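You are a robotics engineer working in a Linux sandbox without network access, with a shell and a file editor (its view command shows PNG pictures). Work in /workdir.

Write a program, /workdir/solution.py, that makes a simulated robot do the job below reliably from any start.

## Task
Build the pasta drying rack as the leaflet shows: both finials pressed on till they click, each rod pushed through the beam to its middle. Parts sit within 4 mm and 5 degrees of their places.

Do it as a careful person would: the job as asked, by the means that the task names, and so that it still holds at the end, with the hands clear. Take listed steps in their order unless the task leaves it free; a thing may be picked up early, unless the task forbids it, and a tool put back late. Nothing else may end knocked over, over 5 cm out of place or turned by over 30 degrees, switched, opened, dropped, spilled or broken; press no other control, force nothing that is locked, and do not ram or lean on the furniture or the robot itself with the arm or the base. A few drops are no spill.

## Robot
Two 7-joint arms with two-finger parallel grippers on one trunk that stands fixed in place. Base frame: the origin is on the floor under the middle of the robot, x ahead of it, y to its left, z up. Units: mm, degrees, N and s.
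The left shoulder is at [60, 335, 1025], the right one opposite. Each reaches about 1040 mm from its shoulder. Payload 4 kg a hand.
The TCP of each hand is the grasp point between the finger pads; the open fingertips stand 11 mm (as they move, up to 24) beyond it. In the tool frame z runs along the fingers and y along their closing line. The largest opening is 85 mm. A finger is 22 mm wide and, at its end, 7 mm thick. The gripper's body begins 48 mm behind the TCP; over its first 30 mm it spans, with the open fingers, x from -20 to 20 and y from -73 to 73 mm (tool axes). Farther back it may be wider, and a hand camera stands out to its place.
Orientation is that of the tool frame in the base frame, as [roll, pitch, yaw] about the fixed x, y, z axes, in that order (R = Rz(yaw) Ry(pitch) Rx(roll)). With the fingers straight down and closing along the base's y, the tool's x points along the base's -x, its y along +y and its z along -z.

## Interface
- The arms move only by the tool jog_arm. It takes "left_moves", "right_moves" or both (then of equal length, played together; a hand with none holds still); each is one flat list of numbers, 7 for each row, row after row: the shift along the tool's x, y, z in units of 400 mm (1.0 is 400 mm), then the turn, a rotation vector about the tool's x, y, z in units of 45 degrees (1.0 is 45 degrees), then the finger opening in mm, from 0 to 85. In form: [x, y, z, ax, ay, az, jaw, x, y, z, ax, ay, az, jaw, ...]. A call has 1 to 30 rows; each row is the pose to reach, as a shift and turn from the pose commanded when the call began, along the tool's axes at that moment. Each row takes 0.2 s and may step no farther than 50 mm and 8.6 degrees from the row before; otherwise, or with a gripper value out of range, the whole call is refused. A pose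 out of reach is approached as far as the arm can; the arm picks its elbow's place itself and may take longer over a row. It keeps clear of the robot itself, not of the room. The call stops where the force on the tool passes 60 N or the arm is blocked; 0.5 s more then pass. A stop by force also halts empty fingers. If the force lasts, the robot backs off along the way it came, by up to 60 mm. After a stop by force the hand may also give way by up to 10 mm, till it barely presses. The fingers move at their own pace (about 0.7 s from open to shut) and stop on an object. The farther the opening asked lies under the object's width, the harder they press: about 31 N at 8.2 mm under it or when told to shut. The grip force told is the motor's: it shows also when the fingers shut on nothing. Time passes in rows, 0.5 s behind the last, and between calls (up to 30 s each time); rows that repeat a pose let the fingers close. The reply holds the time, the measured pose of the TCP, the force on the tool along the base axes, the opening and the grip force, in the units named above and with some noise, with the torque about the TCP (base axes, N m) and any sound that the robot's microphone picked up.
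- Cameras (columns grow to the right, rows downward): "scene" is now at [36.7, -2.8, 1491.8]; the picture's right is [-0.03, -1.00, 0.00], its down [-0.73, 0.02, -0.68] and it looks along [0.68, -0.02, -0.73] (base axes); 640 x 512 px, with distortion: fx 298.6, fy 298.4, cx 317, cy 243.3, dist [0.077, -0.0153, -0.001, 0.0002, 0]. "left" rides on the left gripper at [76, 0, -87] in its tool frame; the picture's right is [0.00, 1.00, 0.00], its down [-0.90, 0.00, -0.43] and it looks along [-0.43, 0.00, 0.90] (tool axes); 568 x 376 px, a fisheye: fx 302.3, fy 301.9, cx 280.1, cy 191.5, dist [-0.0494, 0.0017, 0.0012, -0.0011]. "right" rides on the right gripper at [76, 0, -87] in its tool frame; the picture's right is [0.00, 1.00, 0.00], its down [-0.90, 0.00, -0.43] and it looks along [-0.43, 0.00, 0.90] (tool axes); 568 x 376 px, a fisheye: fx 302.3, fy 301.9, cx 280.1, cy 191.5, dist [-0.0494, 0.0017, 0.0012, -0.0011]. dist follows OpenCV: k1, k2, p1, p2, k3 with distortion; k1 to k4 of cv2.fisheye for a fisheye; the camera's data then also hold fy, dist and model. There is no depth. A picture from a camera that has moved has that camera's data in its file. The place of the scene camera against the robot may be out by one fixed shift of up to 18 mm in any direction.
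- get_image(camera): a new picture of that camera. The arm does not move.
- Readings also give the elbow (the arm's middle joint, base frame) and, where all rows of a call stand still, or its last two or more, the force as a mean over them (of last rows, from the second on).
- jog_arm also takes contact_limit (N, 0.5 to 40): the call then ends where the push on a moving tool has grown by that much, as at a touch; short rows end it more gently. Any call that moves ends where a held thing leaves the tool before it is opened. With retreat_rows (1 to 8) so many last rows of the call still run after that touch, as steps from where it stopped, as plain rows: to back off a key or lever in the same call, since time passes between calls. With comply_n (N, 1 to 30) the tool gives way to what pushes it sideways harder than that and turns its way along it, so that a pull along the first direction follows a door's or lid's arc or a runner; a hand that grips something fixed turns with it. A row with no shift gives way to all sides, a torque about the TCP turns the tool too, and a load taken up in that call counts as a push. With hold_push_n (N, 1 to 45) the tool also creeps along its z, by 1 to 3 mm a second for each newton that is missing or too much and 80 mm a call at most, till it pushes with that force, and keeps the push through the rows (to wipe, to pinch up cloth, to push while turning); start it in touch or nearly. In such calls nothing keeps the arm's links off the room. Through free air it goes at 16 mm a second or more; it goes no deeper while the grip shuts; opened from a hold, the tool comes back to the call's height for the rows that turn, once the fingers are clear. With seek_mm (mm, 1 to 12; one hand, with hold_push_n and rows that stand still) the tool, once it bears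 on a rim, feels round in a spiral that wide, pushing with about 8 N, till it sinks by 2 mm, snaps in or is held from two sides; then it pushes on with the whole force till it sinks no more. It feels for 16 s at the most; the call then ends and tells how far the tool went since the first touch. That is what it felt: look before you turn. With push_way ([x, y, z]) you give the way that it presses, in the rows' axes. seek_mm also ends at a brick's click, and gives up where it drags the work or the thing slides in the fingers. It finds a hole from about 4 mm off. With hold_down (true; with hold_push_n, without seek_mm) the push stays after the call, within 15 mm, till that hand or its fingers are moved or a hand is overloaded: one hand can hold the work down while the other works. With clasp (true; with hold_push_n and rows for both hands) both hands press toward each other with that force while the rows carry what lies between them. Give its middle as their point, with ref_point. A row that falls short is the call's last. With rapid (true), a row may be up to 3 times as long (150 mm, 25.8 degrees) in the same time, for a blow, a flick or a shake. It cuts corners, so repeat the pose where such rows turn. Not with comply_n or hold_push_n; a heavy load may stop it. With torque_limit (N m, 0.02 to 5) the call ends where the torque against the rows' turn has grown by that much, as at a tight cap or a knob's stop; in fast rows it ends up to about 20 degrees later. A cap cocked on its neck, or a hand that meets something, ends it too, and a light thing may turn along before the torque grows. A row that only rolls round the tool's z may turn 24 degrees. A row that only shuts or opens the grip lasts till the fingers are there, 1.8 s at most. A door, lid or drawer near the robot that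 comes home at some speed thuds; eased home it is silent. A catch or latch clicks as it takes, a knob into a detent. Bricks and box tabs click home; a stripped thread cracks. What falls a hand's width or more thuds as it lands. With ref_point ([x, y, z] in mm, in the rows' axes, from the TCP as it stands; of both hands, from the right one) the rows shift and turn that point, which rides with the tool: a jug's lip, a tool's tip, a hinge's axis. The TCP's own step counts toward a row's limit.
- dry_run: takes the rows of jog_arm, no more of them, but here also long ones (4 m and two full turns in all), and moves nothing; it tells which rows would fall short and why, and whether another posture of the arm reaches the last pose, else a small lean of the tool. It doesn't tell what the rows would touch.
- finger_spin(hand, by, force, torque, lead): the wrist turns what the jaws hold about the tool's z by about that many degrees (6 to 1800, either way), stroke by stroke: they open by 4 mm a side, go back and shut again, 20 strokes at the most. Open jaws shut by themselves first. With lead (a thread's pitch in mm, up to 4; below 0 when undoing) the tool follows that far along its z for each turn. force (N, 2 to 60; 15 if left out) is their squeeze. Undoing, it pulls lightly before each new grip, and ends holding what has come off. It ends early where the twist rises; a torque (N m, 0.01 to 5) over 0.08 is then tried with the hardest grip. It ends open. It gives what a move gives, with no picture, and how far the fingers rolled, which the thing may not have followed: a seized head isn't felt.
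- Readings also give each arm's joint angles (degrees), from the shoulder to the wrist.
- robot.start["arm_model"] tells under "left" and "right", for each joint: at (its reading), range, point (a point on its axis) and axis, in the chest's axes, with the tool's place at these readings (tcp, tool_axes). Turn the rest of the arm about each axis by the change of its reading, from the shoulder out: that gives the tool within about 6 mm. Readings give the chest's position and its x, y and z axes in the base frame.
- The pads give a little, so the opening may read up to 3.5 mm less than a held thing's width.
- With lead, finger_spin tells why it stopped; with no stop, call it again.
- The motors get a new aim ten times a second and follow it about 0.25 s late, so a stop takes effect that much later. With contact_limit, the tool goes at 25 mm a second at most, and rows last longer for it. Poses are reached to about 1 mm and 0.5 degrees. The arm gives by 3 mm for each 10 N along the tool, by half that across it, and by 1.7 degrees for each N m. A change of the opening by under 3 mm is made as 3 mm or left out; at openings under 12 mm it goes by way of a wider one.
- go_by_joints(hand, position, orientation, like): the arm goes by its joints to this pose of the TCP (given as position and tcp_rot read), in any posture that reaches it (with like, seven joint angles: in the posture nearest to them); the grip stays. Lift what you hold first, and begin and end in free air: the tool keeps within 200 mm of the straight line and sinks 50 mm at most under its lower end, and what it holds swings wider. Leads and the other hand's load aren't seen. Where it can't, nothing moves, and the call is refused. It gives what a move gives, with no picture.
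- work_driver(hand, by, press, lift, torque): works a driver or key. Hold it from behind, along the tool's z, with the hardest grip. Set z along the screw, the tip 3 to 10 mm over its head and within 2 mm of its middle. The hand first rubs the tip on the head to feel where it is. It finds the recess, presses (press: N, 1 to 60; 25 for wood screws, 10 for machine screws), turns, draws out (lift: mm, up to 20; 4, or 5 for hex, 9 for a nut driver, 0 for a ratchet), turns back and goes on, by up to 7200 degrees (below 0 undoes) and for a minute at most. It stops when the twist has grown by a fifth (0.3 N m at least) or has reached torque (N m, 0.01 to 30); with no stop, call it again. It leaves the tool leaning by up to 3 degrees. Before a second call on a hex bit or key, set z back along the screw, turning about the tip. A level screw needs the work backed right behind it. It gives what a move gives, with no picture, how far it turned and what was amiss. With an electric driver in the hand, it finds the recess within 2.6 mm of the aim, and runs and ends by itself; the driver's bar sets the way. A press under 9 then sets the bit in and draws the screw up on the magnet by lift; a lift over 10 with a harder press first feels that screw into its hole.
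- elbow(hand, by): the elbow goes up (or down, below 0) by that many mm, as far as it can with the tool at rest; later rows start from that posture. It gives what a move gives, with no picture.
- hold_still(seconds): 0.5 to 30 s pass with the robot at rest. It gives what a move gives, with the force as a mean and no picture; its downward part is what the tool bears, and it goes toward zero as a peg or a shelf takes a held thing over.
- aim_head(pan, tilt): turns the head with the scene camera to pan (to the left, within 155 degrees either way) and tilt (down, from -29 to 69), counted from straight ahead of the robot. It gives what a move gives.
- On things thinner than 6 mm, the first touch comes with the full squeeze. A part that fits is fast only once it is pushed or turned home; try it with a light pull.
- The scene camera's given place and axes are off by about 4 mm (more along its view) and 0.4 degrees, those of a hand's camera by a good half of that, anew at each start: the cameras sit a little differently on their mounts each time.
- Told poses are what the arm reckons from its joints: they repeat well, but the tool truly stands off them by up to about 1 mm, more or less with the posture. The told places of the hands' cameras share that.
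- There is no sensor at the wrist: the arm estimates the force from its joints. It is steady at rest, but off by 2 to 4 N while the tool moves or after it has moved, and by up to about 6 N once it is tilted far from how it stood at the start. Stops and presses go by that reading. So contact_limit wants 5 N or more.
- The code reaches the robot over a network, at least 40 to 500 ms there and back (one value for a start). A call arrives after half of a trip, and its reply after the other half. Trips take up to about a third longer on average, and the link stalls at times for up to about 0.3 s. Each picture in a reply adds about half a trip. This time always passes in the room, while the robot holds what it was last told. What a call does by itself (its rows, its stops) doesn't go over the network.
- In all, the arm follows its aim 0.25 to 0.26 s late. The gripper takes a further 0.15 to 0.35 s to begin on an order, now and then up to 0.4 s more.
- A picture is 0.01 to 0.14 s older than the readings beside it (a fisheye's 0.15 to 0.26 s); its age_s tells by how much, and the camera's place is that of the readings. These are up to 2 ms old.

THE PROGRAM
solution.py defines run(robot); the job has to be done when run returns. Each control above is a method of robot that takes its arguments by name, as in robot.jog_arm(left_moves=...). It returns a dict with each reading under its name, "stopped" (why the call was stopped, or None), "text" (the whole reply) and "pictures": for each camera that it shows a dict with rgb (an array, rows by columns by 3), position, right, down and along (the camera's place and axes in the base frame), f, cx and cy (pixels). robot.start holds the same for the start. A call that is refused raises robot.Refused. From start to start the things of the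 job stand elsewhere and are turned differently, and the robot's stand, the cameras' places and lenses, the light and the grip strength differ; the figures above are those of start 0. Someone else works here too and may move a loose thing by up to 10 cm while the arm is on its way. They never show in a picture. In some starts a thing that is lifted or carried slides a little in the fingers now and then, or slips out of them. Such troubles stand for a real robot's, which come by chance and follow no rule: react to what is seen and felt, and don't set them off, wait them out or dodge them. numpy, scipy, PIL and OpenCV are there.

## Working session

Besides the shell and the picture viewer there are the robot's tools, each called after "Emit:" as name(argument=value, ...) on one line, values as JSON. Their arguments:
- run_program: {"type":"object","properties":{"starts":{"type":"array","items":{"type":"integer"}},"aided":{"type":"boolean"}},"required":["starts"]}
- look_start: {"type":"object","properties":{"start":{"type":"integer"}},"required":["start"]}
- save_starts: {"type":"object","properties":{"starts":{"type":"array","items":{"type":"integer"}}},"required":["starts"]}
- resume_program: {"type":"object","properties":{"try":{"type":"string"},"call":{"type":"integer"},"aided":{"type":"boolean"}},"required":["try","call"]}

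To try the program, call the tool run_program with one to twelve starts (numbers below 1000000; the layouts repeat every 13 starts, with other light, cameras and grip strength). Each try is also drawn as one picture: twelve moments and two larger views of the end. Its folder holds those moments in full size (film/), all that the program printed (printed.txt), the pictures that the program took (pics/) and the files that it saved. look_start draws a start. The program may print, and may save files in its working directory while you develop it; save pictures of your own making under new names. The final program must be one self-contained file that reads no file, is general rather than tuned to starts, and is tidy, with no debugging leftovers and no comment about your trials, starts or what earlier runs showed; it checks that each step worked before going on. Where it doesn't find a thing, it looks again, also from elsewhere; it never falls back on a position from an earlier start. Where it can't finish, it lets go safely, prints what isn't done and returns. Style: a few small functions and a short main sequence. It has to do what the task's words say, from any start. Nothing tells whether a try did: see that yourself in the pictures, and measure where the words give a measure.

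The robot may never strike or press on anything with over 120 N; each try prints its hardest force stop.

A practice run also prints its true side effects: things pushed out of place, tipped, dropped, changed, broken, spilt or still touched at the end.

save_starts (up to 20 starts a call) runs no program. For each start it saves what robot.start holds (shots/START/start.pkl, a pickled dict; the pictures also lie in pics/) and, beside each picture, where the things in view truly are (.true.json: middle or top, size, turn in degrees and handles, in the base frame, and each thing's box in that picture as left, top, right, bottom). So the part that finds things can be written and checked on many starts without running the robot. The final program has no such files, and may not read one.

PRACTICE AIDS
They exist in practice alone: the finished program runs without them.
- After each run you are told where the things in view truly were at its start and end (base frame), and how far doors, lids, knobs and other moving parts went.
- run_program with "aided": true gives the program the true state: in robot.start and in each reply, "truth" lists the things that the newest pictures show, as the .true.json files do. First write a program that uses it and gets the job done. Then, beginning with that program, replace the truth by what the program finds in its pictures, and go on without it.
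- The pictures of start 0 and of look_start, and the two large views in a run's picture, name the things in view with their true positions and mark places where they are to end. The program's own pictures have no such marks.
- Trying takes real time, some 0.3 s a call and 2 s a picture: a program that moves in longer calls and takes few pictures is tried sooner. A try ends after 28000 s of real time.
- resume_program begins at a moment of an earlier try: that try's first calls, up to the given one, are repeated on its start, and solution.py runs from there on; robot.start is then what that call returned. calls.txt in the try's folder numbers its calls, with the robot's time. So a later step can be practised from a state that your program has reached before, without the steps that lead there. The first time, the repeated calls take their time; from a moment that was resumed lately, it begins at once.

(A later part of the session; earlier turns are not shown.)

```bash
cd /workdir; ls; ls dev; wc -l dev/*.py | tail -50; cat dev/mk.sh
```

```text
dev
pics
runs
shots
solution.py
start0
act.py
ba.pkl
cam.py
core.py
dbg.py
e1.py
e10.py
e11.py
e12.py
e2.py
e3.py
e4.py
e5.py
e6.py
e7.py
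e8.py
e9.py
exp.py
h.py
job.py
kin.py
lay.py
lg.sh
lib0.py
mk.sh
mont.py
mount0.pkl
o1.txt
o2.txt
old
parts.py
pk.py
st1.py
st2.py
sv.py
t1.py
t10.py
t11.py
t12.py
t13.py
t14.py
t15.py
t16.py
t17.py
t18.py
t19.py
t2.py
t20.py
t21.py
t22.py
t23.py
t24.py
t25.py
t26.py
t27.py
t28.py
t29.py
t3.py
t4.py
t5.py
t6.py
t7.py
t8.py
t9.py
vision.py
    21 dev/e3.py
    57 dev/e4.py
    22 dev/e5.py
    20 dev/e6.py
    39 dev/e7.py
    14 dev/e8.py
    15 dev/e9.py
    29 dev/exp.py
    40 dev/h.py
   223 dev/job.py
    46 dev/kin.py
    14 dev/lay.py
    47 dev/lib0.py
    11 dev/mont.py
    92 dev/parts.py
    12 dev/pk.py
    16 dev/st1.py
    11 dev/st2.py
    10 dev/sv.py
    16 dev/t1.py
    30 dev/t10.py
    12 dev/t11.py
    10 dev/t12.py
    14 dev/t13.py
    13 dev/t14.py
    10 dev/t15.py
     9 dev/t16.py
    55 dev/t17.py
    10 dev/t18.py
     9 dev/t19.py
    23 dev/t2.py
    19 dev/t20.py
    15 dev/t21.py
    25 dev/t22.py
    17 dev/t23.py
    19 dev/t24.py
    25 dev/t25.py
    28 dev/t26.py
    15 dev/t27.py
    21 dev/t28.py
    17 dev/t29.py
    11 dev/t3.py
    30 dev/t4.py
    12 dev/t5.py
    32 dev/t6.py
    49 dev/t7.py
    13 dev/t8.py
    19 dev/t9.py
   188 dev/vision.py
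  2381 total
#!/bin/sh
cd /workdir/dev && cat core.py parts.py vision.py job.py act.py dbg.py ${1:+$1.py} > ../solution.py
```

```bash
cd /workdir/dev; cat core.py parts.py
```

```text
from contextlib import suppress
from functools import lru_cache, partial
from types import SimpleNamespace

import cv2
import numpy as np
from scipy import ndimage
from scipy.spatial import ConvexHull
from scipy.spatial.transform import Rotation

X, Y, Z = np.eye(3)
RNG = np.random.default_rng(0)
TABLE_Z = 740.0


class Trouble(Exception):
    """A step did not come off."""


# ---------------------------------------------------------------- poses (4 x 4 matrices, mm and degrees)

def unit(v):
    return np.asarray(v, float) / np.linalg.norm(v, axis=-1, keepdims=True)


def heading(angle):
    return np.array([np.cos(np.radians(angle)), np.sin(np.radians(angle)), 0])


def pose(at=(0, 0, 0), turn=(0, 0, 0)):
    T = np.eye(4)
    T[:3, :3], T[:3, 3] = Rotation.from_rotvec(turn, degrees=True).as_matrix(), at
    return T


def frame(at, z, x):
    T, y = pose(at), unit(np.cross(z, x))
    T[:3, :3] = np.column_stack([np.cross(y, unit(z)), y, unit(z)])
    return T


def inv(T):
    return np.linalg.inv(T)


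def apply(T, points):
    return np.asarray(points, float) @ T[:3, :3].T + T[:3, 3]


def turn_of(T):
    return Rotation.from_matrix(T[:3, :3]).as_rotvec(degrees=True)


def apart(A, B):
    """The distance and the angle between two poses."""
    return np.linalg.norm(A[:3, 3] - B[:3, 3]), np.linalg.norm(turn_of(inv(A) @ B))


def box(T, size):
    return inv(T), np.asarray(size, float) / 2


def stick(a, b, width):
    return box(frame((a + b) / 2, b - a, (1, 2, 3)), (width, width, np.linalg.norm(b - a)))


def distance(points, boxes):
    """Distance of each point from each box."""
    T, half = map(np.array, zip(*boxes))
    local = (points @ T[:, :3, :3].reshape(-1, 3).T).reshape(*points.shape[:-1], -1, 3) + T[:, :3, 3]
    out = np.abs(local) - half
    return np.linalg.norm(np.maximum(out, 0), axis=-1) + np.minimum(out.max(-1), 0)


# ---------------------------------------------------------------- an arm: its model, planning and moves

LINK_STEPS = np.linspace(0, 1, 7)[1:]
WRIST_BALLS = np.array([(0, 0, -255, 52), (0, 0, -205, 48), (0, 0, -160, 46), (0, 0, -118, 46), (70, 24, -152, 28),
                        (70, -24, -152, 28), (-45, 0, -100, 24), (81, 0, -98, 23)], float)
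FINGER_BALLS = np.array([(0, s * y, z, r) for s in (1, -1) for y, z, r in ((42, -65, 36), (48, -28, 30), (25, 5, 30))])
USUAL_ANGLES = np.transpose([(-90, 90), (0, 80), (-110, 110), (30, 130), (-170, 170), (-100, 100), (-170, 170)])


def effort(a, b):
    """How far apart postures are, the joints near the shoulder counting most."""
    return np.linalg.norm(np.subtract(a, b) * (3, 3, 2, 2, 1, 1, 0.5), axis=-1)


class Arm:
    """One arm.  part: what it holds, at the pose `held` in the tool frame.  stand: its posture while the other works.
    exits: the poses by which it can back out of where it is, last first."""

    def __init__(self, robot, side):
        self.robot, self.side, self.part, self.jaw, self.exits, self.heard = robot, side, None, 85.0, [], ""
        model, chest = robot.start["arm_model"][side], np.array(robot.start["chest position"])
        self.zero, self.range = np.array(model["at"]), np.array(model["range"])
        self.points, self.axes = chest + model["point"], unit(model["axis"])
        self.tool = frame(chest + model["tcp"], model["tool_axes"][2], model["tool_axes"][0])
        self.read(robot.start)

    def read(self, reply):
        at, rot, self.force, self.width, self.q = (
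            np.array(reply[f"{self.side}_{key}"], float) for key in ("position", "tcp_rot", "force", "width", "joint angles"))
        self.pose, self.reply = pose(at, Rotation.from_euler("xyz", rot, degrees=True).as_rotvec(degrees=True)), reply
        self.heard += str(reply.get("heard", ""))
        if self.part:
            self.part.pose = self.pose @ self.held
            if self.width < min(self.part.kind.size) - 6:
                self.part = None
                raise Trouble(f"the {self.side} hand has lost its part")

    def forward(self, q):
        """Tool place and axes, and the joints' places and axes, for rows of joint angles."""
        R, shift, points, axes = np.tile(np.eye(3), (len(q), 1, 1)), np.zeros((len(q), 3)), [], []
        for point, axis, angle in zip(self.points, self.axes, np.radians(q - self.zero).T):
            points.append(R @ point + shift)
            axes.append(R @ axis)
            R = R @ Rotation.from_rotvec(np.outer(angle, axis)).as_matrix()
            shift = points[-1] - R @ point
        return R @ self.tool[:3, 3] + shift, R @ self.tool[:3, :3], np.stack(points, 1), np.stack(axes, 1)

    def solve(self, T, q, steps):
        """Damped least squares from each row of q toward the tool pose T; gives the angles and what is left."""
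        for _ in range(steps):
            at, R, points, axes = self.forward(q)
            miss = np.hstack([T[:3, 3] - at, 300 * Rotation.from_matrix(T[:3, :3] @ R.transpose(0, 2, 1)).as_rotvec()])
            J = np.concatenate([np.cross(axes, at[:, None] - points), 300 * axes], 2)
            step = np.degrees(J @ np.linalg.solve(J.transpose(0, 2, 1) @ J + 300 * np.eye(6), miss[..., None]))[..., 0]
            q = np.clip(q + step / np.maximum(1, np.abs(step).max(1, keepdims=True) / 30), *self.range.T)
        return q, np.linalg.norm(miss, axis=1)

    def balls(self, q, hand=True):
        """Balls that hold the arm, with or without its fingers and load, for rows of joint angles."""
        at, R, points, _ = self.forward(q)
        local = np.vstack([WRIST_BALLS, FINGER_BALLS]) if hand else WRIST_BALLS
        if hand and self.part:
            size = np.array(self.part.kind.size)
            line = np.outer(np.linspace(-0.5, 0.5, 12), size - size.min())
            local = np.vstack([local, np.column_stack([apply(self.held, line), np.full(12, 0.7 * size.min())])])
        links = [points[:, a, None] + LINK_STEPS[:, None] * (points[:, b] - points[:, a])[:, None] for a, b in ((1, 3), (3, 5))]
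        centres = np.concatenate(links + [at[:, None] + local[:, :3] @ R.transpose(0, 2, 1)], 1)
        return centres, np.concatenate([np.full(6, 65), np.full(6, 58), local[:, 3]])

    def room(self, q, boxes, other, hand=True):
        """Free room in mm from the arm to each box and to the other arm in a posture, for rows of joint angles."""
        centres, radii = self.balls(q, hand)
        (others,), other_radii = self.other.balls(other[None], hand)
        between = (np.linalg.norm(centres[:, :, None] - others, axis=-1) - other_radii).min(-1) - 10
        return (np.dstack([distance(centres, boxes), between]) - radii[:, None]).min(1)

    def posture(self, poses, boxes, onward=None):
        """Cost and joint angles of the best posture at poses[0] from which straight moves reach the other poses.

        The way to it should be short and free; if a load is then to be carried to an onward posture, that way instead."""
        if not all(250 < np.linalg.norm(apply(T, -310 * Z) - self.points[1]) < 735 for T in poses):
            return np.inf, None
        near, haste = self.q if onward is None else onward, 0.06 if onward is None and not self.part else 0.15
        first, miss = self.solve(poses[0], np.vstack([near, RNG.uniform(*USUAL_ANGLES, (70, 7))]), 22)
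        first = q = first[miss < 1]
        if not len(q):
            return np.inf, None
        room, slack = self.room(q, boxes, self.other.stand).min(1), np.full(len(q), 30.0)
        for T in poses:
            q, miss = self.solve(T, q, 6)
            room = np.minimum(room, self.room(q, boxes, self.other.stand, hand=False).min(1) + 5)
            slack = np.minimum(slack, np.minimum(q - self.range[:, 0], self.range[:, 1] - q).min(1) - 99 * (miss > 1))
        cost = haste * np.abs(first - near).sum(1) + 0.1 * (30 - slack) ** 2 + 0.02 * np.maximum(45 - room, 0) ** 2
        cost += 0.03 * np.maximum(1250 - self.forward(q)[2][:, 3, 2], 0)
        between = self.room(np.linspace(near, first, 6).reshape(-1, 7), boxes, self.other.stand).min(1).reshape(6, -1)
        cost += (between[0].clip(max=10) - between.min(0)).clip(0, 60)
        cost[(slack < 10) | (room < 12)] = np.inf
        return cost.min(), first[cost.argmin()]

    def route(self, goal, boxes):
        """Postures from here to goal, joined by free straight ways in joint space (two random trees, then short cuts)."""
        ends = np.array([self.q, goal])
        tight = self.room(ends, boxes, self.other.q).clip(max=10) - 4

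        def advance(a, b):
            q = np.linspace(a, b, int(effort(a, b) / 5) + 2)
            need = (tight + 0.3 * np.linalg.norm(q[:, None] - ends, axis=-1, keepdims=True)).min(1).clip(max=30)
            free = (self.room(q, boxes, self.other.q) >= need).all(1)
            return b if free.all() else q[int(0.8 * free.argmin())]

        trees, target = ([[ends[0]]], [[ends[1]]]), ends[1]
        for attempt in range(1500):
            for tree in trees[::(-1) ** attempt]:
                way = tree[effort(np.array([way[-1] for way in tree]), target).argmin()]
                aim, target = target, advance(way[-1], target)
                tree.append(way + [target])
            if target is aim:
                break
            target = ends[0] + RNG.uniform() * (ends[1] - ends[0]) + RNG.normal(0, min(12 + attempt / 10, 45), 7)
            target = target.clip(self.range[:, 0] + 10, self.range[:, 1] - 10)
            target[3] = max(target[3], 30)
        else:
            raise Trouble(f"the {self.side} arm finds no free way")
        way = trees[0][-1] + trees[1][-1][-2::-1]
        for attempt in range(120):
            i, k = np.sort(RNG.choice(len(way) - 1, 2))
            a, b = (way[n] + share * (way[n + 1] - way[n]) for n, share in zip((i, k), RNG.uniform(-0.5, 1.5, 2).clip(0, 1)))
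            short = way[:i + 1] + [a, b] + way[k + 1:]
            short = np.array([way[0]] + [q for before, q in zip(short, short[1:]) if effort(before, q) > 0.01])
            if i < k and (effort(short[1:], short[:-1]) + 15).sum() < (effort(way[1:], way[:-1]) + 15).sum() and advance(a, b) is b:
                way = list(short)
        return way

    def travel(self, goal, boxes):
        """Go through free air to these joint angles."""
        for attempt in range(6):
            way = self.route(goal, boxes)
            try:
                for a, b in zip(way, way[1:]):
                    pieces = int(np.abs((b - a) / (50, 50, 60, 60, 90, 70, 180)).max()) + 1 + attempt
                    for q in np.linspace(a, b, pieces + 1)[1:]:
                        self.swing(q)
                return
            except self.robot.Refused:
                continue
        raise Trouble(f"the {self.side} arm finds no way")

    def swing(self, q):
        (at,), (R,), _, _ = self.forward(q[None])
        rot = Rotation.from_matrix(R).as_euler("xyz", degrees=True)
        self.read(self.robot.go_by_joints(hand=self.side, position=at.tolist(), orientation=rot.tolist(), like=q.tolist()))
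        if self.reply["stopped"]:
            raise Trouble(self.reply["stopped"])

    def move(self, T=None, jaw=None, step=30.0, rest=0, **options):
        """Straight move to T; true if it was not stopped."""
        way = np.eye(4) if T is None else inv(self.pose) @ T
        row = np.concatenate([way[:3, 3] / 400, turn_of(way) / 45])
        count = int(max(np.linalg.norm(row[:3]) * 400 / step, np.linalg.norm(row[3:]) * 45 / 7)) + 1
        self.jaw = self.jaw if jaw is None else float(jaw)
        shares = np.concatenate([np.linspace(0, 1, min(count, 30 - rest) + 1)[1:], np.ones(rest)])
        rows = [float(v) for share in shares for v in (*row * share, self.jaw)]
        self.read(self.robot.jog_arm(**{self.side + "_moves": rows}, **options))
        return not self.reply["stopped"]

    def go(self, T, **options):
        """A straight move that has to arrive."""
        if not self.move(T, **options) or apart(T, self.pose)[0] > 4:
            raise Trouble(f"the {self.side} hand was held up: {self.reply['stopped']}")

    def settle(self, T, point):
        """Go to T and correct till a point of the tool frame is where it should be."""
        for _ in range(6):
            self.go(T, step=10)
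            if np.linalg.norm(apply(T, point) - apply(self.pose, point)) < 0.6:
                break

    def grasp(self, part, T):
        """Shut the fingers on a part for which T is the tool's pose."""
        opening = self.jaw
        self.move(jaw=0)
        if abs(self.width - min(part.kind.size)) > 4.5:
            self.release(opening)
            raise Trouble(f"the fingers missed the {part.kind.name}")
        self.part, self.held = part, inv(T) @ part.pose

    def release(self, opening):
        self.part = None
        self.move(jaw=opening)

    def back_out(self):
        while self.exits:
            self.move(self.exits.pop(), step=15)


# ---------------------------------------------------------------- shapes: convex solids, in each part's own frame

class Solid:
    """A convex body: its faces, and marks along its edges with the two faces that meet there."""

    def __init__(self, corners, hides=True):
        hull, marks = ConvexHull(corners), []
        self.corners, self.hides, self.faces = hull.points, hides, np.unique(hull.equations.round(5), axis=0)
        for i, k in np.ndindex(hull.neighbors.shape):
            one, two = hull.equations[[i, hull.neighbors[i, k]], :3]
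            if i < hull.neighbors[i, k] and one @ two < 0.9999:
                a, b = hull.points[np.delete(hull.simplices[i], k)]
                count = int(np.linalg.norm(b - a) / 4) + 1
                marks += [(a + (b - a) * (n + 0.5) / count, (b - a) / count, one, two) for n in range(count)]
        self.marks = np.array(marks)

    def covers(self, eye, points):
        """Which of the points this body hides from the eye."""
        start = self.faces[:, :3] @ eye + self.faces[:, 3] + 0.3
        change = (points - eye) @ self.faces[:, :3].T
        share = -start / np.where(change == 0, 1e-9, change)
        return np.where(change < 0, share, 0).max(1) < np.where(change >= 0, share, 1).min(1).clip(max=1)


def block(at, size, hides=True):
    return Solid(np.add(at, (np.array(list(np.ndindex(2, 2, 2))) - 0.5) * size), hides)


def lathe(at, axis, profile, hides=True):
    """A turned body from pairs of (place along the axis, diameter)."""
    rings = [d / 2 * heading(angle) + h * Z for h, d in profile for angle in range(0, 360, 15)]
    return Solid(apply(frame(at, axis, Y), rings), hides)


@lru_cache
def fingers(opening):
    tip = 11 + 13 * np.sqrt(1 - min(opening / 86, 1) ** 2)
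    return [block((0, side * (opening / 2 + np.mean(y)), tip + np.mean(z)), (2 * x, np.ptp(y), np.ptp(z))) for side in (1, -1)
            for x, y, z in ((11, (0, 7), (-40, 0)), (9, (7, 13), (-40, -6)), (16, (3, 24), (-62, -40)), (19, (14, 48), (-70, -44)))
            ] + [block((0, 0, -60), (42, 80, 28))]


PAD = ((11.9, 43.65, -25), (11.9, 43.65, 6.5), (7.4, 43.45, 12.8), (-7.6, 42.75, 11.2), (-10.6, 42.65, 8.2), (-10.6, 42.65, -26.5))
FINGERTIP = np.array([(11.3, 18.5), (7.4, 24), (-7.4, 24), (-11.3, 18.5)])
OPEN_PADS = SimpleNamespace(solids=[Solid([(x, side * (y + t), z) for x, y, z in PAD for t in (0, 0.02)]) for side in (1, -1)])


# ---------------------------------------------------------------- the parts of the rack
#
# lying: the pose in which it lies on the table, its length along x.  lead: the axis along which the hand leans.
# flips, turns: the turns that leave it the same, for taking it up and for seating it.
# grips: (place along lead, lean of the hand, cost).  way, gap: how and from how far it goes into its seat.

SPAN, HOLES = 150.0, 33.0 * np.arange(3.5, -4, -1)
BASE = SimpleNamespace(
    name="base", size=(110, 350, 27), lying=pose((0, 0, 13.5), -90 * Z),
    solids=[block((0, 0, 1.2), (109.6, 350, 24.6))] + [block((0, y, 13.5), (19, 19, 0.02), False) for y in (SPAN, -SPAN)])
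UPRIGHT = SimpleNamespace(
    name="upright", size=(28, 28, 215), lying=frame((0, 0, 14), -X, -Z), lead=-Z, way=-Z, gap=29, off=60,
    solids=[block((0, 0, -11.5), (27.9, 27.9, 150)), block((0, 0, -97), (18, 18, 21)),
            lathe((0, 0, 63.5), Z, ((0, 12), (41.5, 12), (44, 8)))],
    flips=[0 * Z], turns=[angle * Z for angle in (0, 90, -90)], grips=[(-15, 45, 0), (-15, 32, 15), (-20, 55, 15), (-35, 15, 50)])
BEAM = SimpleNamespace(
    name="beam", size=(28, 350, 30), lying=pose((0, 0, 15), 90 * Z), lead=-Y, way=-Z, gap=54, off=110,
    solids=[block((0, 0, 0), (28, 350, 30))] + [lathe((0, y, 0), X, ((-14, 12.6), (14, 12.6)), False) for y in HOLES]
    + [lathe((0, y, 0), Z, ((-15, 13), (15, 13)), False) for y in (SPAN, -SPAN)],
    flips=[0 * Z, 180 * Z], turns=[0 * Z, 180 * Z, 180 * X], grips=[(-10, 45, 0), (-10, 30, 15), (-10, 10, 30)])
FINIAL = SimpleNamespace(
    name="finial", size=(28, 28, 28), lying=pose((0, 0, 14)), lead=X, way=-Z, gap=22, off=60,
    solids=[lathe((0, 0, 0), Z, ((-14, 27.6), (3.5, 27.8), (9.3, 24.6), (12.3, 15), (13.5, 2)))],
    flips=[angle * Z for angle in range(0, 360, 20)], turns=[angle * Z for angle in range(-80, 81, 20)],
    grips=[(0, 35, 0), (0, 48, 15), (0, 20, 20)])
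ROD = SimpleNamespace(
    name="rod", size=(200, 12, 12), lying=pose((0, 0, 16)), lead=X, way=X, gap=124, off=60,
    solids=[lathe((0, 0, 0), X, ((-99.6, 9.5), (-98.1, 12), (98.1, 12), (99.6, 9.5)))],
    flips=[0 * Z, 180 * Z], turns=[angle * X for angle in (0, 15, -15, 30, -30)],
    grips=[(-72, 54, 0), (-72, 47, 15), (54, 45, 60), (55, 25, 60), (57, 8, 70)])
BEAM.tipped = SimpleNamespace(**vars(BEAM) | dict(lying=pose((0, 0, 14), 90 * Z) @ pose(turn=90 * Y), flips=[0 * X, 180 * X]))
FINIAL.tipped = SimpleNamespace(**vars(FINIAL) | dict(lying=UPRIGHT.lying, lead=-Z, flips=[0 * Z], grips=[(-10, 45, 0), (-10, 56, 15), (-12, 32, 15)]))

# The leaflet's steps in order, each with its seat in the base's frame (x away from the robot, y along the base).
STEPS = ([(UPRIGHT, pose((0, y, 100))) for y in (SPAN, -SPAN)] + [(BEAM, pose((0, 0, 178.5)))]
         + [(FINIAL, pose((0, y, 207.5))) for y in (SPAN, -SPAN)] + [(ROD, pose((0, y, 178.5))) for y in HOLES])


class Part:
    """A part and its pose.  lie: its kind, or that kind tipped over.  seat: its pose in the rack, once it is built in."""

    def __init__(self, kind, at, seat=None):
        self.kind, self.lie, self.pose, self.seat = kind, kind, at, seat
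```

```bash
cd /workdir/dev; cat vision.py
```

```text
# ---------------------------------------------------------------- pictures

CELL = 2.5
LYING = (4, 4, 1, 0.2, 0.2, 2)


class View:
    """A picture with its camera, at a pose known better than told; `parts` lists what may hide things in it."""

    def __init__(self, picture, at=None, parts=()):
        self.rgb = cv2.GaussianBlur(picture["rgb"].astype(np.float32), (0, 0), 0.6)
        self.pose = frame(picture["position"], picture["along"], picture["right"]) if at is None else at
        self.focal, self.middle = np.array([picture["f"], picture["fy"]]), np.array([picture["cx"], picture["cy"]])
        self.dist, self.fisheye, self.parts = picture["dist"], picture["model"] == "fisheye", parts

    def pixels(self, points):
        p, k = apply(inv(self.pose), points), self.dist
        radius = np.hypot(p[..., :1], p[..., 1:2]) + 1e-9
        angle, way = np.arctan2(radius, p[..., 2:]), p[..., :2] / radius
        if self.fisheye:
            flat = way * angle * np.polyval([*k[::-1], 1], angle ** 2)
        else:
            r, slant = np.tan(np.minimum(angle, 1.1)), np.array([k[3], k[2]])
            flat = way * r * np.polyval([k[4], k[1], k[0], 1], r * r) + r * r * (slant + 2 * way * (way @ slant)[..., None])
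        return np.where(angle < 0.98, flat * self.focal + self.middle, -999)

    def colours(self, pixels):
        """Colours at these pixels; not a number outside the picture."""
        return cv2.remap(self.rgb, pixels.astype(np.float32), None, cv2.INTER_LINEAR, borderValue=(np.nan,) * 3)

    def tints(self, grid):
        """Redness, yellowness and brightness (as logarithms) at a grid of points."""
        red, green, blue = np.log(self.colours(self.pixels(grid)) + 8).transpose(2, 0, 1)
        return np.array([red - green, green - blue, red])

    def outline(self, parts, move=np.eye(4)):
        """The visible edge marks of parts that are moved together: their places and their steps along the edge."""
        poses, points, steps = {part: part.pose for part in self.parts} | {part: move @ part.pose for part in parts}, [], []
        for part in parts:
            marks = np.concatenate([solid.marks for solid in part.kind.solids])
            facing = np.einsum("nij,nj->ni", marks[:, 2:], unit(apply(inv(poses[part]), self.pose[:3, 3]) - marks[:, 0]))
            sharp = np.einsum("ni,ni->n", marks[:, 2], marks[:, 3]) < 0.3
            marks = marks[(facing.prod(1) < 0) | (sharp & (facing.min(1) > 0.15))]
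            points.append(apply(poses[part], marks[:, 0]))
            steps.append(marks[:, 1] @ poses[part][:3, :3].T)
        points, steps = np.vstack(points), np.vstack(steps)
        seen = np.isfinite(self.colours(self.pixels(points)[None])[0, :, 0])
        for part, T in poses.items():
            eye, local = apply(inv(T), self.pose[:3, 3]), apply(inv(T), points)
            for solid in part.kind.solids:
                if solid.hides:
                    seen &= ~solid.covers(eye, local)
        return points[seen], steps[seen]

    def edges(self, points, steps, reach):
        """Edge strength along each mark's normal, in half pixels from -reach to reach; and the normals."""
        at = self.pixels(points)
        along = unit(self.pixels(points + 0.01 * steps) - at + 1e-9)
        normal = along[:, ::-1] * (1, -1)
        line = at[:, None] + np.arange(-reach - 0.5, reach + 1, 0.5)[:, None] * normal[:, None]
        colour = np.mean([self.colours(line + side * along[:, None]) for side in (-1.5, 0, 1.5)], 0)
        change = (colour[:, 2:] - colour[:, :-2]) @ np.array([(0.33, 3, 0), (0.33, -3, 1.5), (0.33, 0, -1.5)])
        return np.nan_to_num(np.linalg.norm(change, axis=-1)), normal

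    def support(self, part, move):
        """How well the picture bears out a part so moved: its outline counts for it where an edge is, else against."""
        points, steps = self.outline([part], move)
        if not len(points):
            return 0.0
        strength = self.edges(points, steps, 1)[0].max(1)
        return (strength / (strength + 15) - 0.35) @ np.linalg.norm(self.pixels(points + steps) - self.pixels(points), axis=1).clip(0, 20)

    def fit(self, parts, slack, pivot=None):
        """The small move of some parts by which their edges come to match the picture, and the share of them that do.

        slack: how far they may be off (mm and degrees) along and about the axes of pivot."""
        pivot = pose(parts[0].pose[:3, 3]) if pivot is None else pivot
        slack, change = np.array(slack, float), np.zeros(6)
        nudges = [pivot @ pose(*nudge.reshape(2, 3)) @ inv(pivot) for nudge in 0.01 * np.eye(6)]
        for turn, reach in enumerate((40, 12, 3, 3, 3, 3, 3, 3)):
            points, steps = self.outline(parts, pivot @ pose(*change.reshape(2, 3)) @ inv(pivot))
            if len(points) < 12:
                return np.eye(4), 0.0
            at, (strength, normal) = self.pixels(points), self.edges(points, steps, reach)
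            slope = np.array([((self.pixels(apply(M, points)) - at) * normal).sum(1) for M in nudges]).T
            slope, prior = np.where(np.abs(slope) < 1, 100 * slope, 0), np.diag(slack ** -2)
            length = np.linalg.norm(self.pixels(points + 0.01 * steps) - at, axis=1).clip(0, 0.05) / 0.05
            worth = length * (slope @ inv(slope.T * length @ slope + prior) * slope).sum(1)
            worth = worth / worth.sum() + length / length.sum()
            if turn < 2:
                change = best_vote(strength, slope, worth / 2, change, slack, slack / (1, 4)[turn])
                continue
            offset, height = nearest_peak(strength)
            weight = length * height / (height + 12) / (1 + (offset / max(3 / turn, 0.5)) ** 2) ** 2
            change = change + np.linalg.solve(slope.T * weight @ slope + prior, slope.T * weight @ offset - prior @ change)
        return pivot @ pose(*change.reshape(2, 3)) @ inv(pivot), np.average((np.abs(offset) < 1.2) & (height > 6), weights=worth)


def best_vote(strength, slope, weight, change, slack, spread):
    """Search the changes of a pose, coarse to fine, for the one that puts most marks on an edge."""
    votes, middle = strength / (strength + 15), strength.shape[1] // 2
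    trials = change + RNG.normal(0, spread, (2500, 6)) * (np.arange(2500) > 0)[:, None]
    for blur in (5, 3, 2, 1):
        soft = ndimage.gaussian_filter1d(ndimage.maximum_filter1d(votes, blur, axis=1), blur, axis=1)
        index = (middle + 0.5 + 2 * (trials - change) @ slope.T).clip(0, 2 * middle).astype(int)
        score = soft[np.arange(len(soft)), index] @ weight - 0.004 * ((trials / slack) ** 2).sum(1)
        best, spread = trials[np.argsort(-score)[:30]], spread / 2.5
        trials = np.vstack([best, np.repeat(best, 30, 0) + RNG.normal(0, spread / 2, (900, 6))])
    return best[0]


def nearest_peak(strength):
    """Offset in pixels and height of the edge that each mark most likely belongs to."""
    before, here, after = strength[:, :-2], strength[:, 1:-1], strength[:, 2:]
    offset = (np.arange(here.shape[1]) - here.shape[1] // 2 + (after - before) / (2 * np.maximum(2 * here - before - after, 1e-6))) / 2
    height = here * (here > before) * (here >= after) * (before * after > 0)
    pick = np.arange(len(here)), (height / (1 + offset ** 2 / 2)).argmax(1)
    return np.where(height[pick] > 0, offset[pick], 9), height[pick]


def grid(xs, ys, z):
    return np.stack(np.meshgrid(xs, ys, [z], indexing="ij"), -1)[:, :, 0]


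def find_table(views):
    """The frame of the green table: at its front right corner, x across it and y along it."""
    plane, points = grid(np.arange(-400, 1600, 5), np.arange(-1000, 1600, 5), TABLE_Z), []
    for view in views:
        red, yellow, _ = ndimage.gaussian_filter(view.tints(plane), (0, 1, 1))
        patches, _ = ndimage.label(ndimage.binary_opening((yellow - red > 0.24) & (red < 0), iterations=2))
        points += list(plane[(patches > 0) & (np.bincount(patches.ravel())[patches] > 300)])
    if len(points) < 8000:
        return None
    points = np.array(points)
    yaw = min(np.arange(-80, 80, 0.25), key=lambda angle: np.ptp(points @ heading(angle)))
    local = apply(pose(turn=-yaw * Z), points)
    return pose(turn=yaw * Z) @ pose(local.min(0) * (1, 1, 0)) if abs(np.ptp(local[:, 0]) - 715) < 40 else None


def colour_map(views, plane, red):
    """How much like a red finial, or else like light wood, each point of a plane looks, over all the views."""
    total, weight = 0, 1e-6
    for view in views:
        tints = view.tints(plane)
        green = (tints[0] < np.nanpercentile(tints[0], 30)) & (tints[2] > np.nanpercentile(tints[2], 25))
        redness, yellow, bright = np.nan_to_num(tints - np.median(tints[:, green], 1)[:, None, None], nan=-1)
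        likeness = ((redness - yellow - 0.35) / 0.25).clip(0, 1)
        if not red:
            likeness = np.minimum.reduce([(redness - 0.12) / 0.14, yellow / 0.1, (bright + 0.15) / 0.35, 1 - likeness]).clip(0, 1)
        seen = (bright > -0.8) * (400 / np.linalg.norm(plane - view.pose[:3, 3], axis=-1)) ** 4
        total, weight = total + seen * likeness, weight + seen
    return (total / weight).astype(np.float32)


def footprint(kind, T, shape):
    """A part at pose T as seen from above, on a map with cells of CELL mm."""
    image = np.zeros(shape, np.uint8)
    for solid in kind.solids:
        cv2.fillConvexPoly(image, cv2.convexHull((apply(T, solid.corners)[:, 1::-1] * 16 / CELL).astype(np.int32)), 1, shift=4)
    return image > 0


def search(views, table, kind, count, known):
    """Up to count parts of a kind that lie on the table, apart from the known ones."""
    plane = apply(table, grid(np.arange(0, 600, CELL), np.arange(0, 1250, CELL), TABLE_Z + kind.lying[2, 3] + min(kind.size) / 4))
    image, found = colour_map(views, plane, kind is FINIAL), []
    for part in known:
        if part.pose[2, 3] < TABLE_Z + 40:
            image[ndimage.binary_dilation(footprint(part.kind, inv(table) @ part.pose, image.shape), iterations=2)] = 0
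    half, yaws, scores = int(max(kind.size) / 2 / CELL) + 10, range(0, 360 if kind is UPRIGHT else 180, 3), []
    for yaw in yaws:
        inside = footprint(kind, pose((half * CELL, half * CELL, 0), yaw * Z) @ kind.lying, (2 * half + 1,) * 2)
        ring = np.abs(ndimage.distance_transform_edt(~inside) - 4) < 2.1
        scores.append(cv2.filter2D(image, -1, inside / inside.sum() - ring / ring.sum(), borderType=cv2.BORDER_CONSTANT))
    score, best = np.max(scores, 0), np.argmax(scores, 0)
    for _ in range(count + 5):
        cell = np.unravel_index(score.argmax(), score.shape)
        if len(found) == count or score[cell] < 0.35:
            break
        part = Part(kind, table @ pose((cell[0] * CELL, cell[1] * CELL, TABLE_Z), yaws[best[cell]] * Z) @ kind.lying)
        score[ndimage.binary_dilation(footprint(kind, inv(table) @ part.pose, image.shape), iterations=5)] = 0
        view = max(views, key=lambda view: len(view.outline([part])[0]) / np.linalg.norm((view.pose - part.pose)[:3, 3]))
        move, share = view.fit([part], LYING)
        if share > 0.7:
            found.append(Part(kind, move @ part.pose))
    return found
```

```bash
cd /workdir/dev; cat job.py
```

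```text
# ---------------------------------------------------------------- the workplace

BRANCHES = (((-399, 52, 1355), (-219, 199, 1267)), ((-345, 36, 1422), (-134, 152, 1455)), ((-345, 36, 1422), (-209, 103, 1626)),
            ((-304, 2, 968), (-132, 120, 935)), ((-304, 2, 968), (-82, 15, 1030)), ((-345, 36, 1422), (-519, -43, 1100)))
SURVEY = (((230, 910), (230, 590), (230, 270)), ((110, 750), (110, 430), (380, 430), (380, 750)), ((230, 1100), (230, 100)))


def furniture(table):
    """Boxes to keep out of: the table, the wall, the leaflets, other people's things, the plant and the robot's head."""
    zones = ((pose((357, 1300, 640)), (715, 2600, 200)), (pose((800, 1000, 1300)), (300, 3000, 1200)),
             (pose((405, 1450, 740), 20 * Y) @ pose((150, 0, 140)), (300, 2300, 300)), (pose((357, 1900, 800)), (715, 1400, 140)))
    return ([box(table @ T, size) for T, size in zones] + [stick(*apply(table, ends), 50) for ends in BRANCHES]
            + [box(pose((-30, 0, 1200)), (140, 140, 900)), box(pose((0, 0, 1530)), (260, 260, 200))])


def cheapest(options, price, usual=25):
    """Of (cost so far, ...) options, the one for which that cost and price(...) come to the least; with its plan."""
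    best = np.inf, None
    for cost, *option in sorted(options, key=lambda option: option[0]):
        if cost + usual < best[0]:
            more, plan = price(*option)
            best = min(best, (cost + more, plan), key=lambda pair: pair[0])
    return best


class Cell:
    """The robot and what it knows of the table: the loose parts, and the built ones from the base on."""

    def __init__(self, robot):
        self.robot, self.loose, self.built, self.setbacks = robot, [], [], 0
        self.arms = left, right = Arm(robot, "left"), Arm(robot, "right")
        left.other, right.other, left.stand, right.stand = right, left, left.q, right.q
        self.table = self.locate_table()
        self.fixed = furniture(self.table)
        for arm in self.arms:
            self.calibrate(arm, robot.start["pictures"][arm.side])
            arm.home = arm.stand = self.resting_posture(arm)

    def locate_table(self):
        views, (pan, tilt) = [View(self.robot.start["pictures"]["scene"])], self.robot.start["head pan, tilt"]
        for turn in (-25, 25, -50):
            self.robot.aim_head(pan=pan + turn, tilt=45)
            self.robot.hold_still(seconds=0.5)
            views.append(View(self.robot.get_image(camera="scene")["pictures"]["scene"]))
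            table = find_table(views)
            if table is not None:
                return table
        raise Trouble("the table is not in sight")

    def calibrate(self, arm, picture):
        """Find the pose of the hand's camera in the tool frame, from the open finger pads in its picture."""
        view = View(picture)
        move, share = view.fit([Part(OPEN_PADS, arm.pose)], (3, 3, 3, 0.1, 0.1, 0.1), arm.pose)
        arm.camera = inv(move @ arm.pose if share > 0.6 else arm.pose) @ view.pose

    def boxes(self, *but):
        return self.fixed + [box(part.pose, part.kind.size) for part in self.loose + self.built if part not in but]

    def opening(self, T, kind, *but):
        """The opening that leaves the fingers at T most room between a part and its neighbours; and a cost if that is little."""
        def room(play):
            marks = np.concatenate([solid.marks[::2, 0] for solid in fingers(min(kind.size) + 2 * play)])
            return min(play, distance(apply(T, marks), self.boxes(*but)[1:]).min()) + 0.1 * play

        most, play = max((room(play), play) for play in (3, 4, 6, 8))
        return min(kind.size) + 2 * play, np.inf if most < 1.8 else 8 * max(4.4 - most, 0)

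    def reach(self, arm, poses, onward=None):
        cost, q = arm.posture(poses, self.boxes(), onward)
        return cost, SimpleNamespace(arm=arm, q=q, poses=poses)

    def travel(self, arm, q):
        """Bring an arm to a posture, once the other one is out of its way."""
        boxes = self.boxes() + [box(self.table @ pose((357, 1300, 740)), (715, 2600, 70))]
        if np.abs(arm.other.q - arm.other.stand).max() > 15:
            arm.other.travel(arm.other.stand, boxes)
        arm.travel(q, boxes)

    def resting_posture(self, arm):
        """A posture near the arm's own, with the hand on its own side and away from the work."""
        work, options = apply(self.table, (300, 590, 1030)), []
        for shift in grid(range(-300, 201, 100), range(-300, 301, 100), 0).reshape(-1, 3):
            at = arm.pose[:3, 3] * (1, 1, 0) + shift + 1030 * Z
            cost = 0.3 * max(540 - np.linalg.norm(at - work), 0) + 0.15 * max(380 - at[1] * np.sign(arm.points[1, 1]), 0)
            options.append((cost + 0.1 * np.linalg.norm(shift), arm, [frame(at, -Z, arm.pose[:3, 0])]))
        plan = cheapest(options, self.reach)[1]
        return plan.q if plan else arm.q

    def look(self, arm):
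        arm.read(self.robot.hold_still(seconds=0.5))
        hands = [Part(SimpleNamespace(solids=fingers(round(float(a.width)))), a.pose) for a in self.arms]
        held = [a.part for a in self.arms if a.part]
        picture = self.robot.get_image(camera=arm.side)["pictures"][arm.side]
        return View(picture, arm.pose @ arm.camera, hands + held + self.loose + self.built)

    def face(self, spot, arms, yaw=0, lean=0):
        """Bring a hand's camera to bear on a spot, from about this way; gives the arm, if any gets there."""
        options = [(abs(turn) / 3 + abs(tilt - lean) + 0.05 * np.linalg.norm(spot[:3, 3] - arm.points[1]), arm,
                    [spot @ pose(turn=(yaw + turn) * Z) @ pose(turn=-tilt * Y) @ frame((-70, 0, 310), -Z, -X)])
                   for arm in arms for turn in (0, 20, -20, 40, -40, 60, -60) for tilt in (0, 15, 30, 45)]
        plan = cheapest(options, self.reach)[1]
        if plan:
            self.travel(plan.arm, plan.q)
            if not plan.arm.part and plan.arm.jaw < 85:
                plan.arm.move(jaw=85)
            return plan.arm

    def place_rack(self, T):
        """Note that the base is at T; the built parts go with it."""
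        self.rack = T
        for part in self.built:
            part.pose = T @ part.seat

    def survey(self):
        """Look over the table, from more places if need be, until the base and every loose part are found."""
        views, used = [], self.built + [arm.part for arm in self.arms if arm.part]
        for spots in SURVEY:
            self.loose, missing = [], 0
            for spot in spots:
                arm = self.face(self.table @ pose((*spot, TABLE_Z + 30)), self.arms)
                views += [self.look(arm)] if arm else []
            for base in search(views, self.table, BASE, 1, [])[:1]:
                self.built = self.built or [Part(BASE, base.pose, np.eye(4))]
                self.place_rack(base.pose @ pose(turn=180 * Z * (base.pose[:3, 0] @ self.table[:3, 0] < 0)))
            for kind in (BEAM, UPRIGHT, FINIAL, ROD):
                count = sum(step[0] is kind for step in STEPS) - sum(part.kind is kind for part in used)
                found = search(views, self.table, kind, count, self.loose + self.built)
                self.loose, missing = self.loose + found, missing + count - len(found)
            if self.built and not missing:
                break
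        if not self.built:
            raise Trouble("the base is not in sight")


# ---------------------------------------------------------------- choosing part, hand and grip

ROD_STARTED = 95.0
ROLLS = (0, 12, -12, 24, -24)


def taking(at, kind, grip):
    """Tool poses for a grip on a part that lies at this pose: arriving, hovering, gripping and lifted."""
    lead, up = at[:3, :3] @ kind.lead, at[:3, :3] @ kind.lying[2, :3]
    T = frame(at[:3, 3] + grip[0] * lead + 13.5 * up, -up, lead) @ pose(turn=grip[1] * Y)
    lowest = apply(T, [(x, side * (min(kind.size) / 2 + 11), z) for x, z in FINGERTIP for side in (1, -1)])[:, 2].min()
    T = pose(max(TABLE_Z + 2 - lowest, 0) * up) @ T
    return [pose(50 * up) @ T @ pose(-50 * Z), pose(38 * up) @ T, T, pose(90 * Z) @ T]


def short_of_home(kind, held):
    """How far before its seat a grip has to leave a part: a rod held by its front can only be started."""
    return ROD_STARTED if kind is ROD and inv(held)[0, 3] > 0 else 0


def seating(kind, held, seat):
    """Tool poses for seating a held part: standing off, before the seat, home, and drawn back."""
    before, home = (seat @ pose(-short * kind.way) @ inv(held) for short in (kind.gap, short_of_home(kind, held)))
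    return [before @ pose(-kind.off * Z), before, home, home @ pose(-110 * Z)]


def plan_seating(cell, arm, kind, held, seat):
    def price(turn):
        poses = seating(kind, held, cell.rack @ seat @ pose(turn=turn))
        cost, plan = cell.reach(arm, poses)
        plan.seat = seat @ pose(turn=turn)
        return cost + (cost < np.inf and cell.opening(poses[2], kind)[1]), plan

    return cheapest([(np.linalg.norm(turn) % 180 / 4, turn) for turn in kind.turns], price)


def plan_taking(cell, kind, seat):
    """The best way to take up a part for a seat.  What lies in the rack's way goes first, else the leftmost;
    after setbacks the choice is varied."""
    onward, options = {}, []

    def price(arm, part, at, grip):
        poses = taking(at, part.lie, grip)
        held = inv(poses[2]) @ at
        key = arm, grip, held[:3, :3].round().tobytes()
        if key not in onward:
            onward[key] = plan_carrying(cell, arm, part, held, seat)
        if not onward[key][1]:
            return np.inf, None
        cost, plan = cell.reach(arm, poses, onward[key][1].q)
        plan.part, plan.at, plan.grip = part, at, grip
        return cost + onward[key][0] + (cost < np.inf and cell.opening(poses[2], kind, part)[1]), plan

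    for part in (part for part in cell.loose if part.kind is kind):
        y = apply(inv(cell.rack), part.pose[:3, 3])[1]
        rank = -0.2 * y - 200 * (kind is ROD and abs(y) < 210)
        options += [(rank + grip[2] + 2 * abs(roll) + RNG.uniform(0, 30 * cell.setbacks), arm, part,
                     part.pose @ pose(turn=flip) @ pose(turn=roll * X), grip) for arm in cell.arms
                    for flip in part.lie.flips for roll in ROLLS[:5 if kind is ROD else 1] for grip in part.lie.grips]
    return cheapest(options, price, 65)[1]


def cross_grip(giver):
    """The pose, in the beam's frame, of the hand that takes it from the giver: across it, on its top and bottom."""
    side = np.sign(giver.points[1, 1])
    return frame((-4 * side, -45, 0), side * X, Y)


def plan_offer(cell, giver, held):
    """The best way to hold the beam out between the hands, rolled so that both come at it from above."""
    roll = pose(turn=45 * Y * np.sign(giver.points[1, 1]))

    def price(at):
        cost, plan = cell.reach(giver, [at @ inv(held), at @ inv(held) @ pose(-90 * Z)])
        return cost + cell.reach(giver.other, [at @ cross_grip(giver) @ pose(-back * Z) for back in (120, 0)])[0], plan

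    return cheapest([(abs(y) / 5 + abs(yaw - 90), pose((x, y, z), yaw * Z) @ roll)
                     for x in (560, 640) for y in (0, 80, -80) for z in (950, 1050) for yaw in (90, 110, 70)], price, 60)


def plan_carrying(cell, arm, part, held, seat):
    """What it costs to seat a part so held, and the plan for where it goes first; the beam may change hands on the way."""
    cost, plan = plan_seating(cell, arm, part.kind, held, seat)
    if part.lie is BEAM and not plan:
        cost, plan = plan_offer(cell, arm, held)
        cost += 150 + plan_seating(cell, arm.other, BEAM, inv(cross_grip(arm)), seat)[0]
    return cost, plan
```

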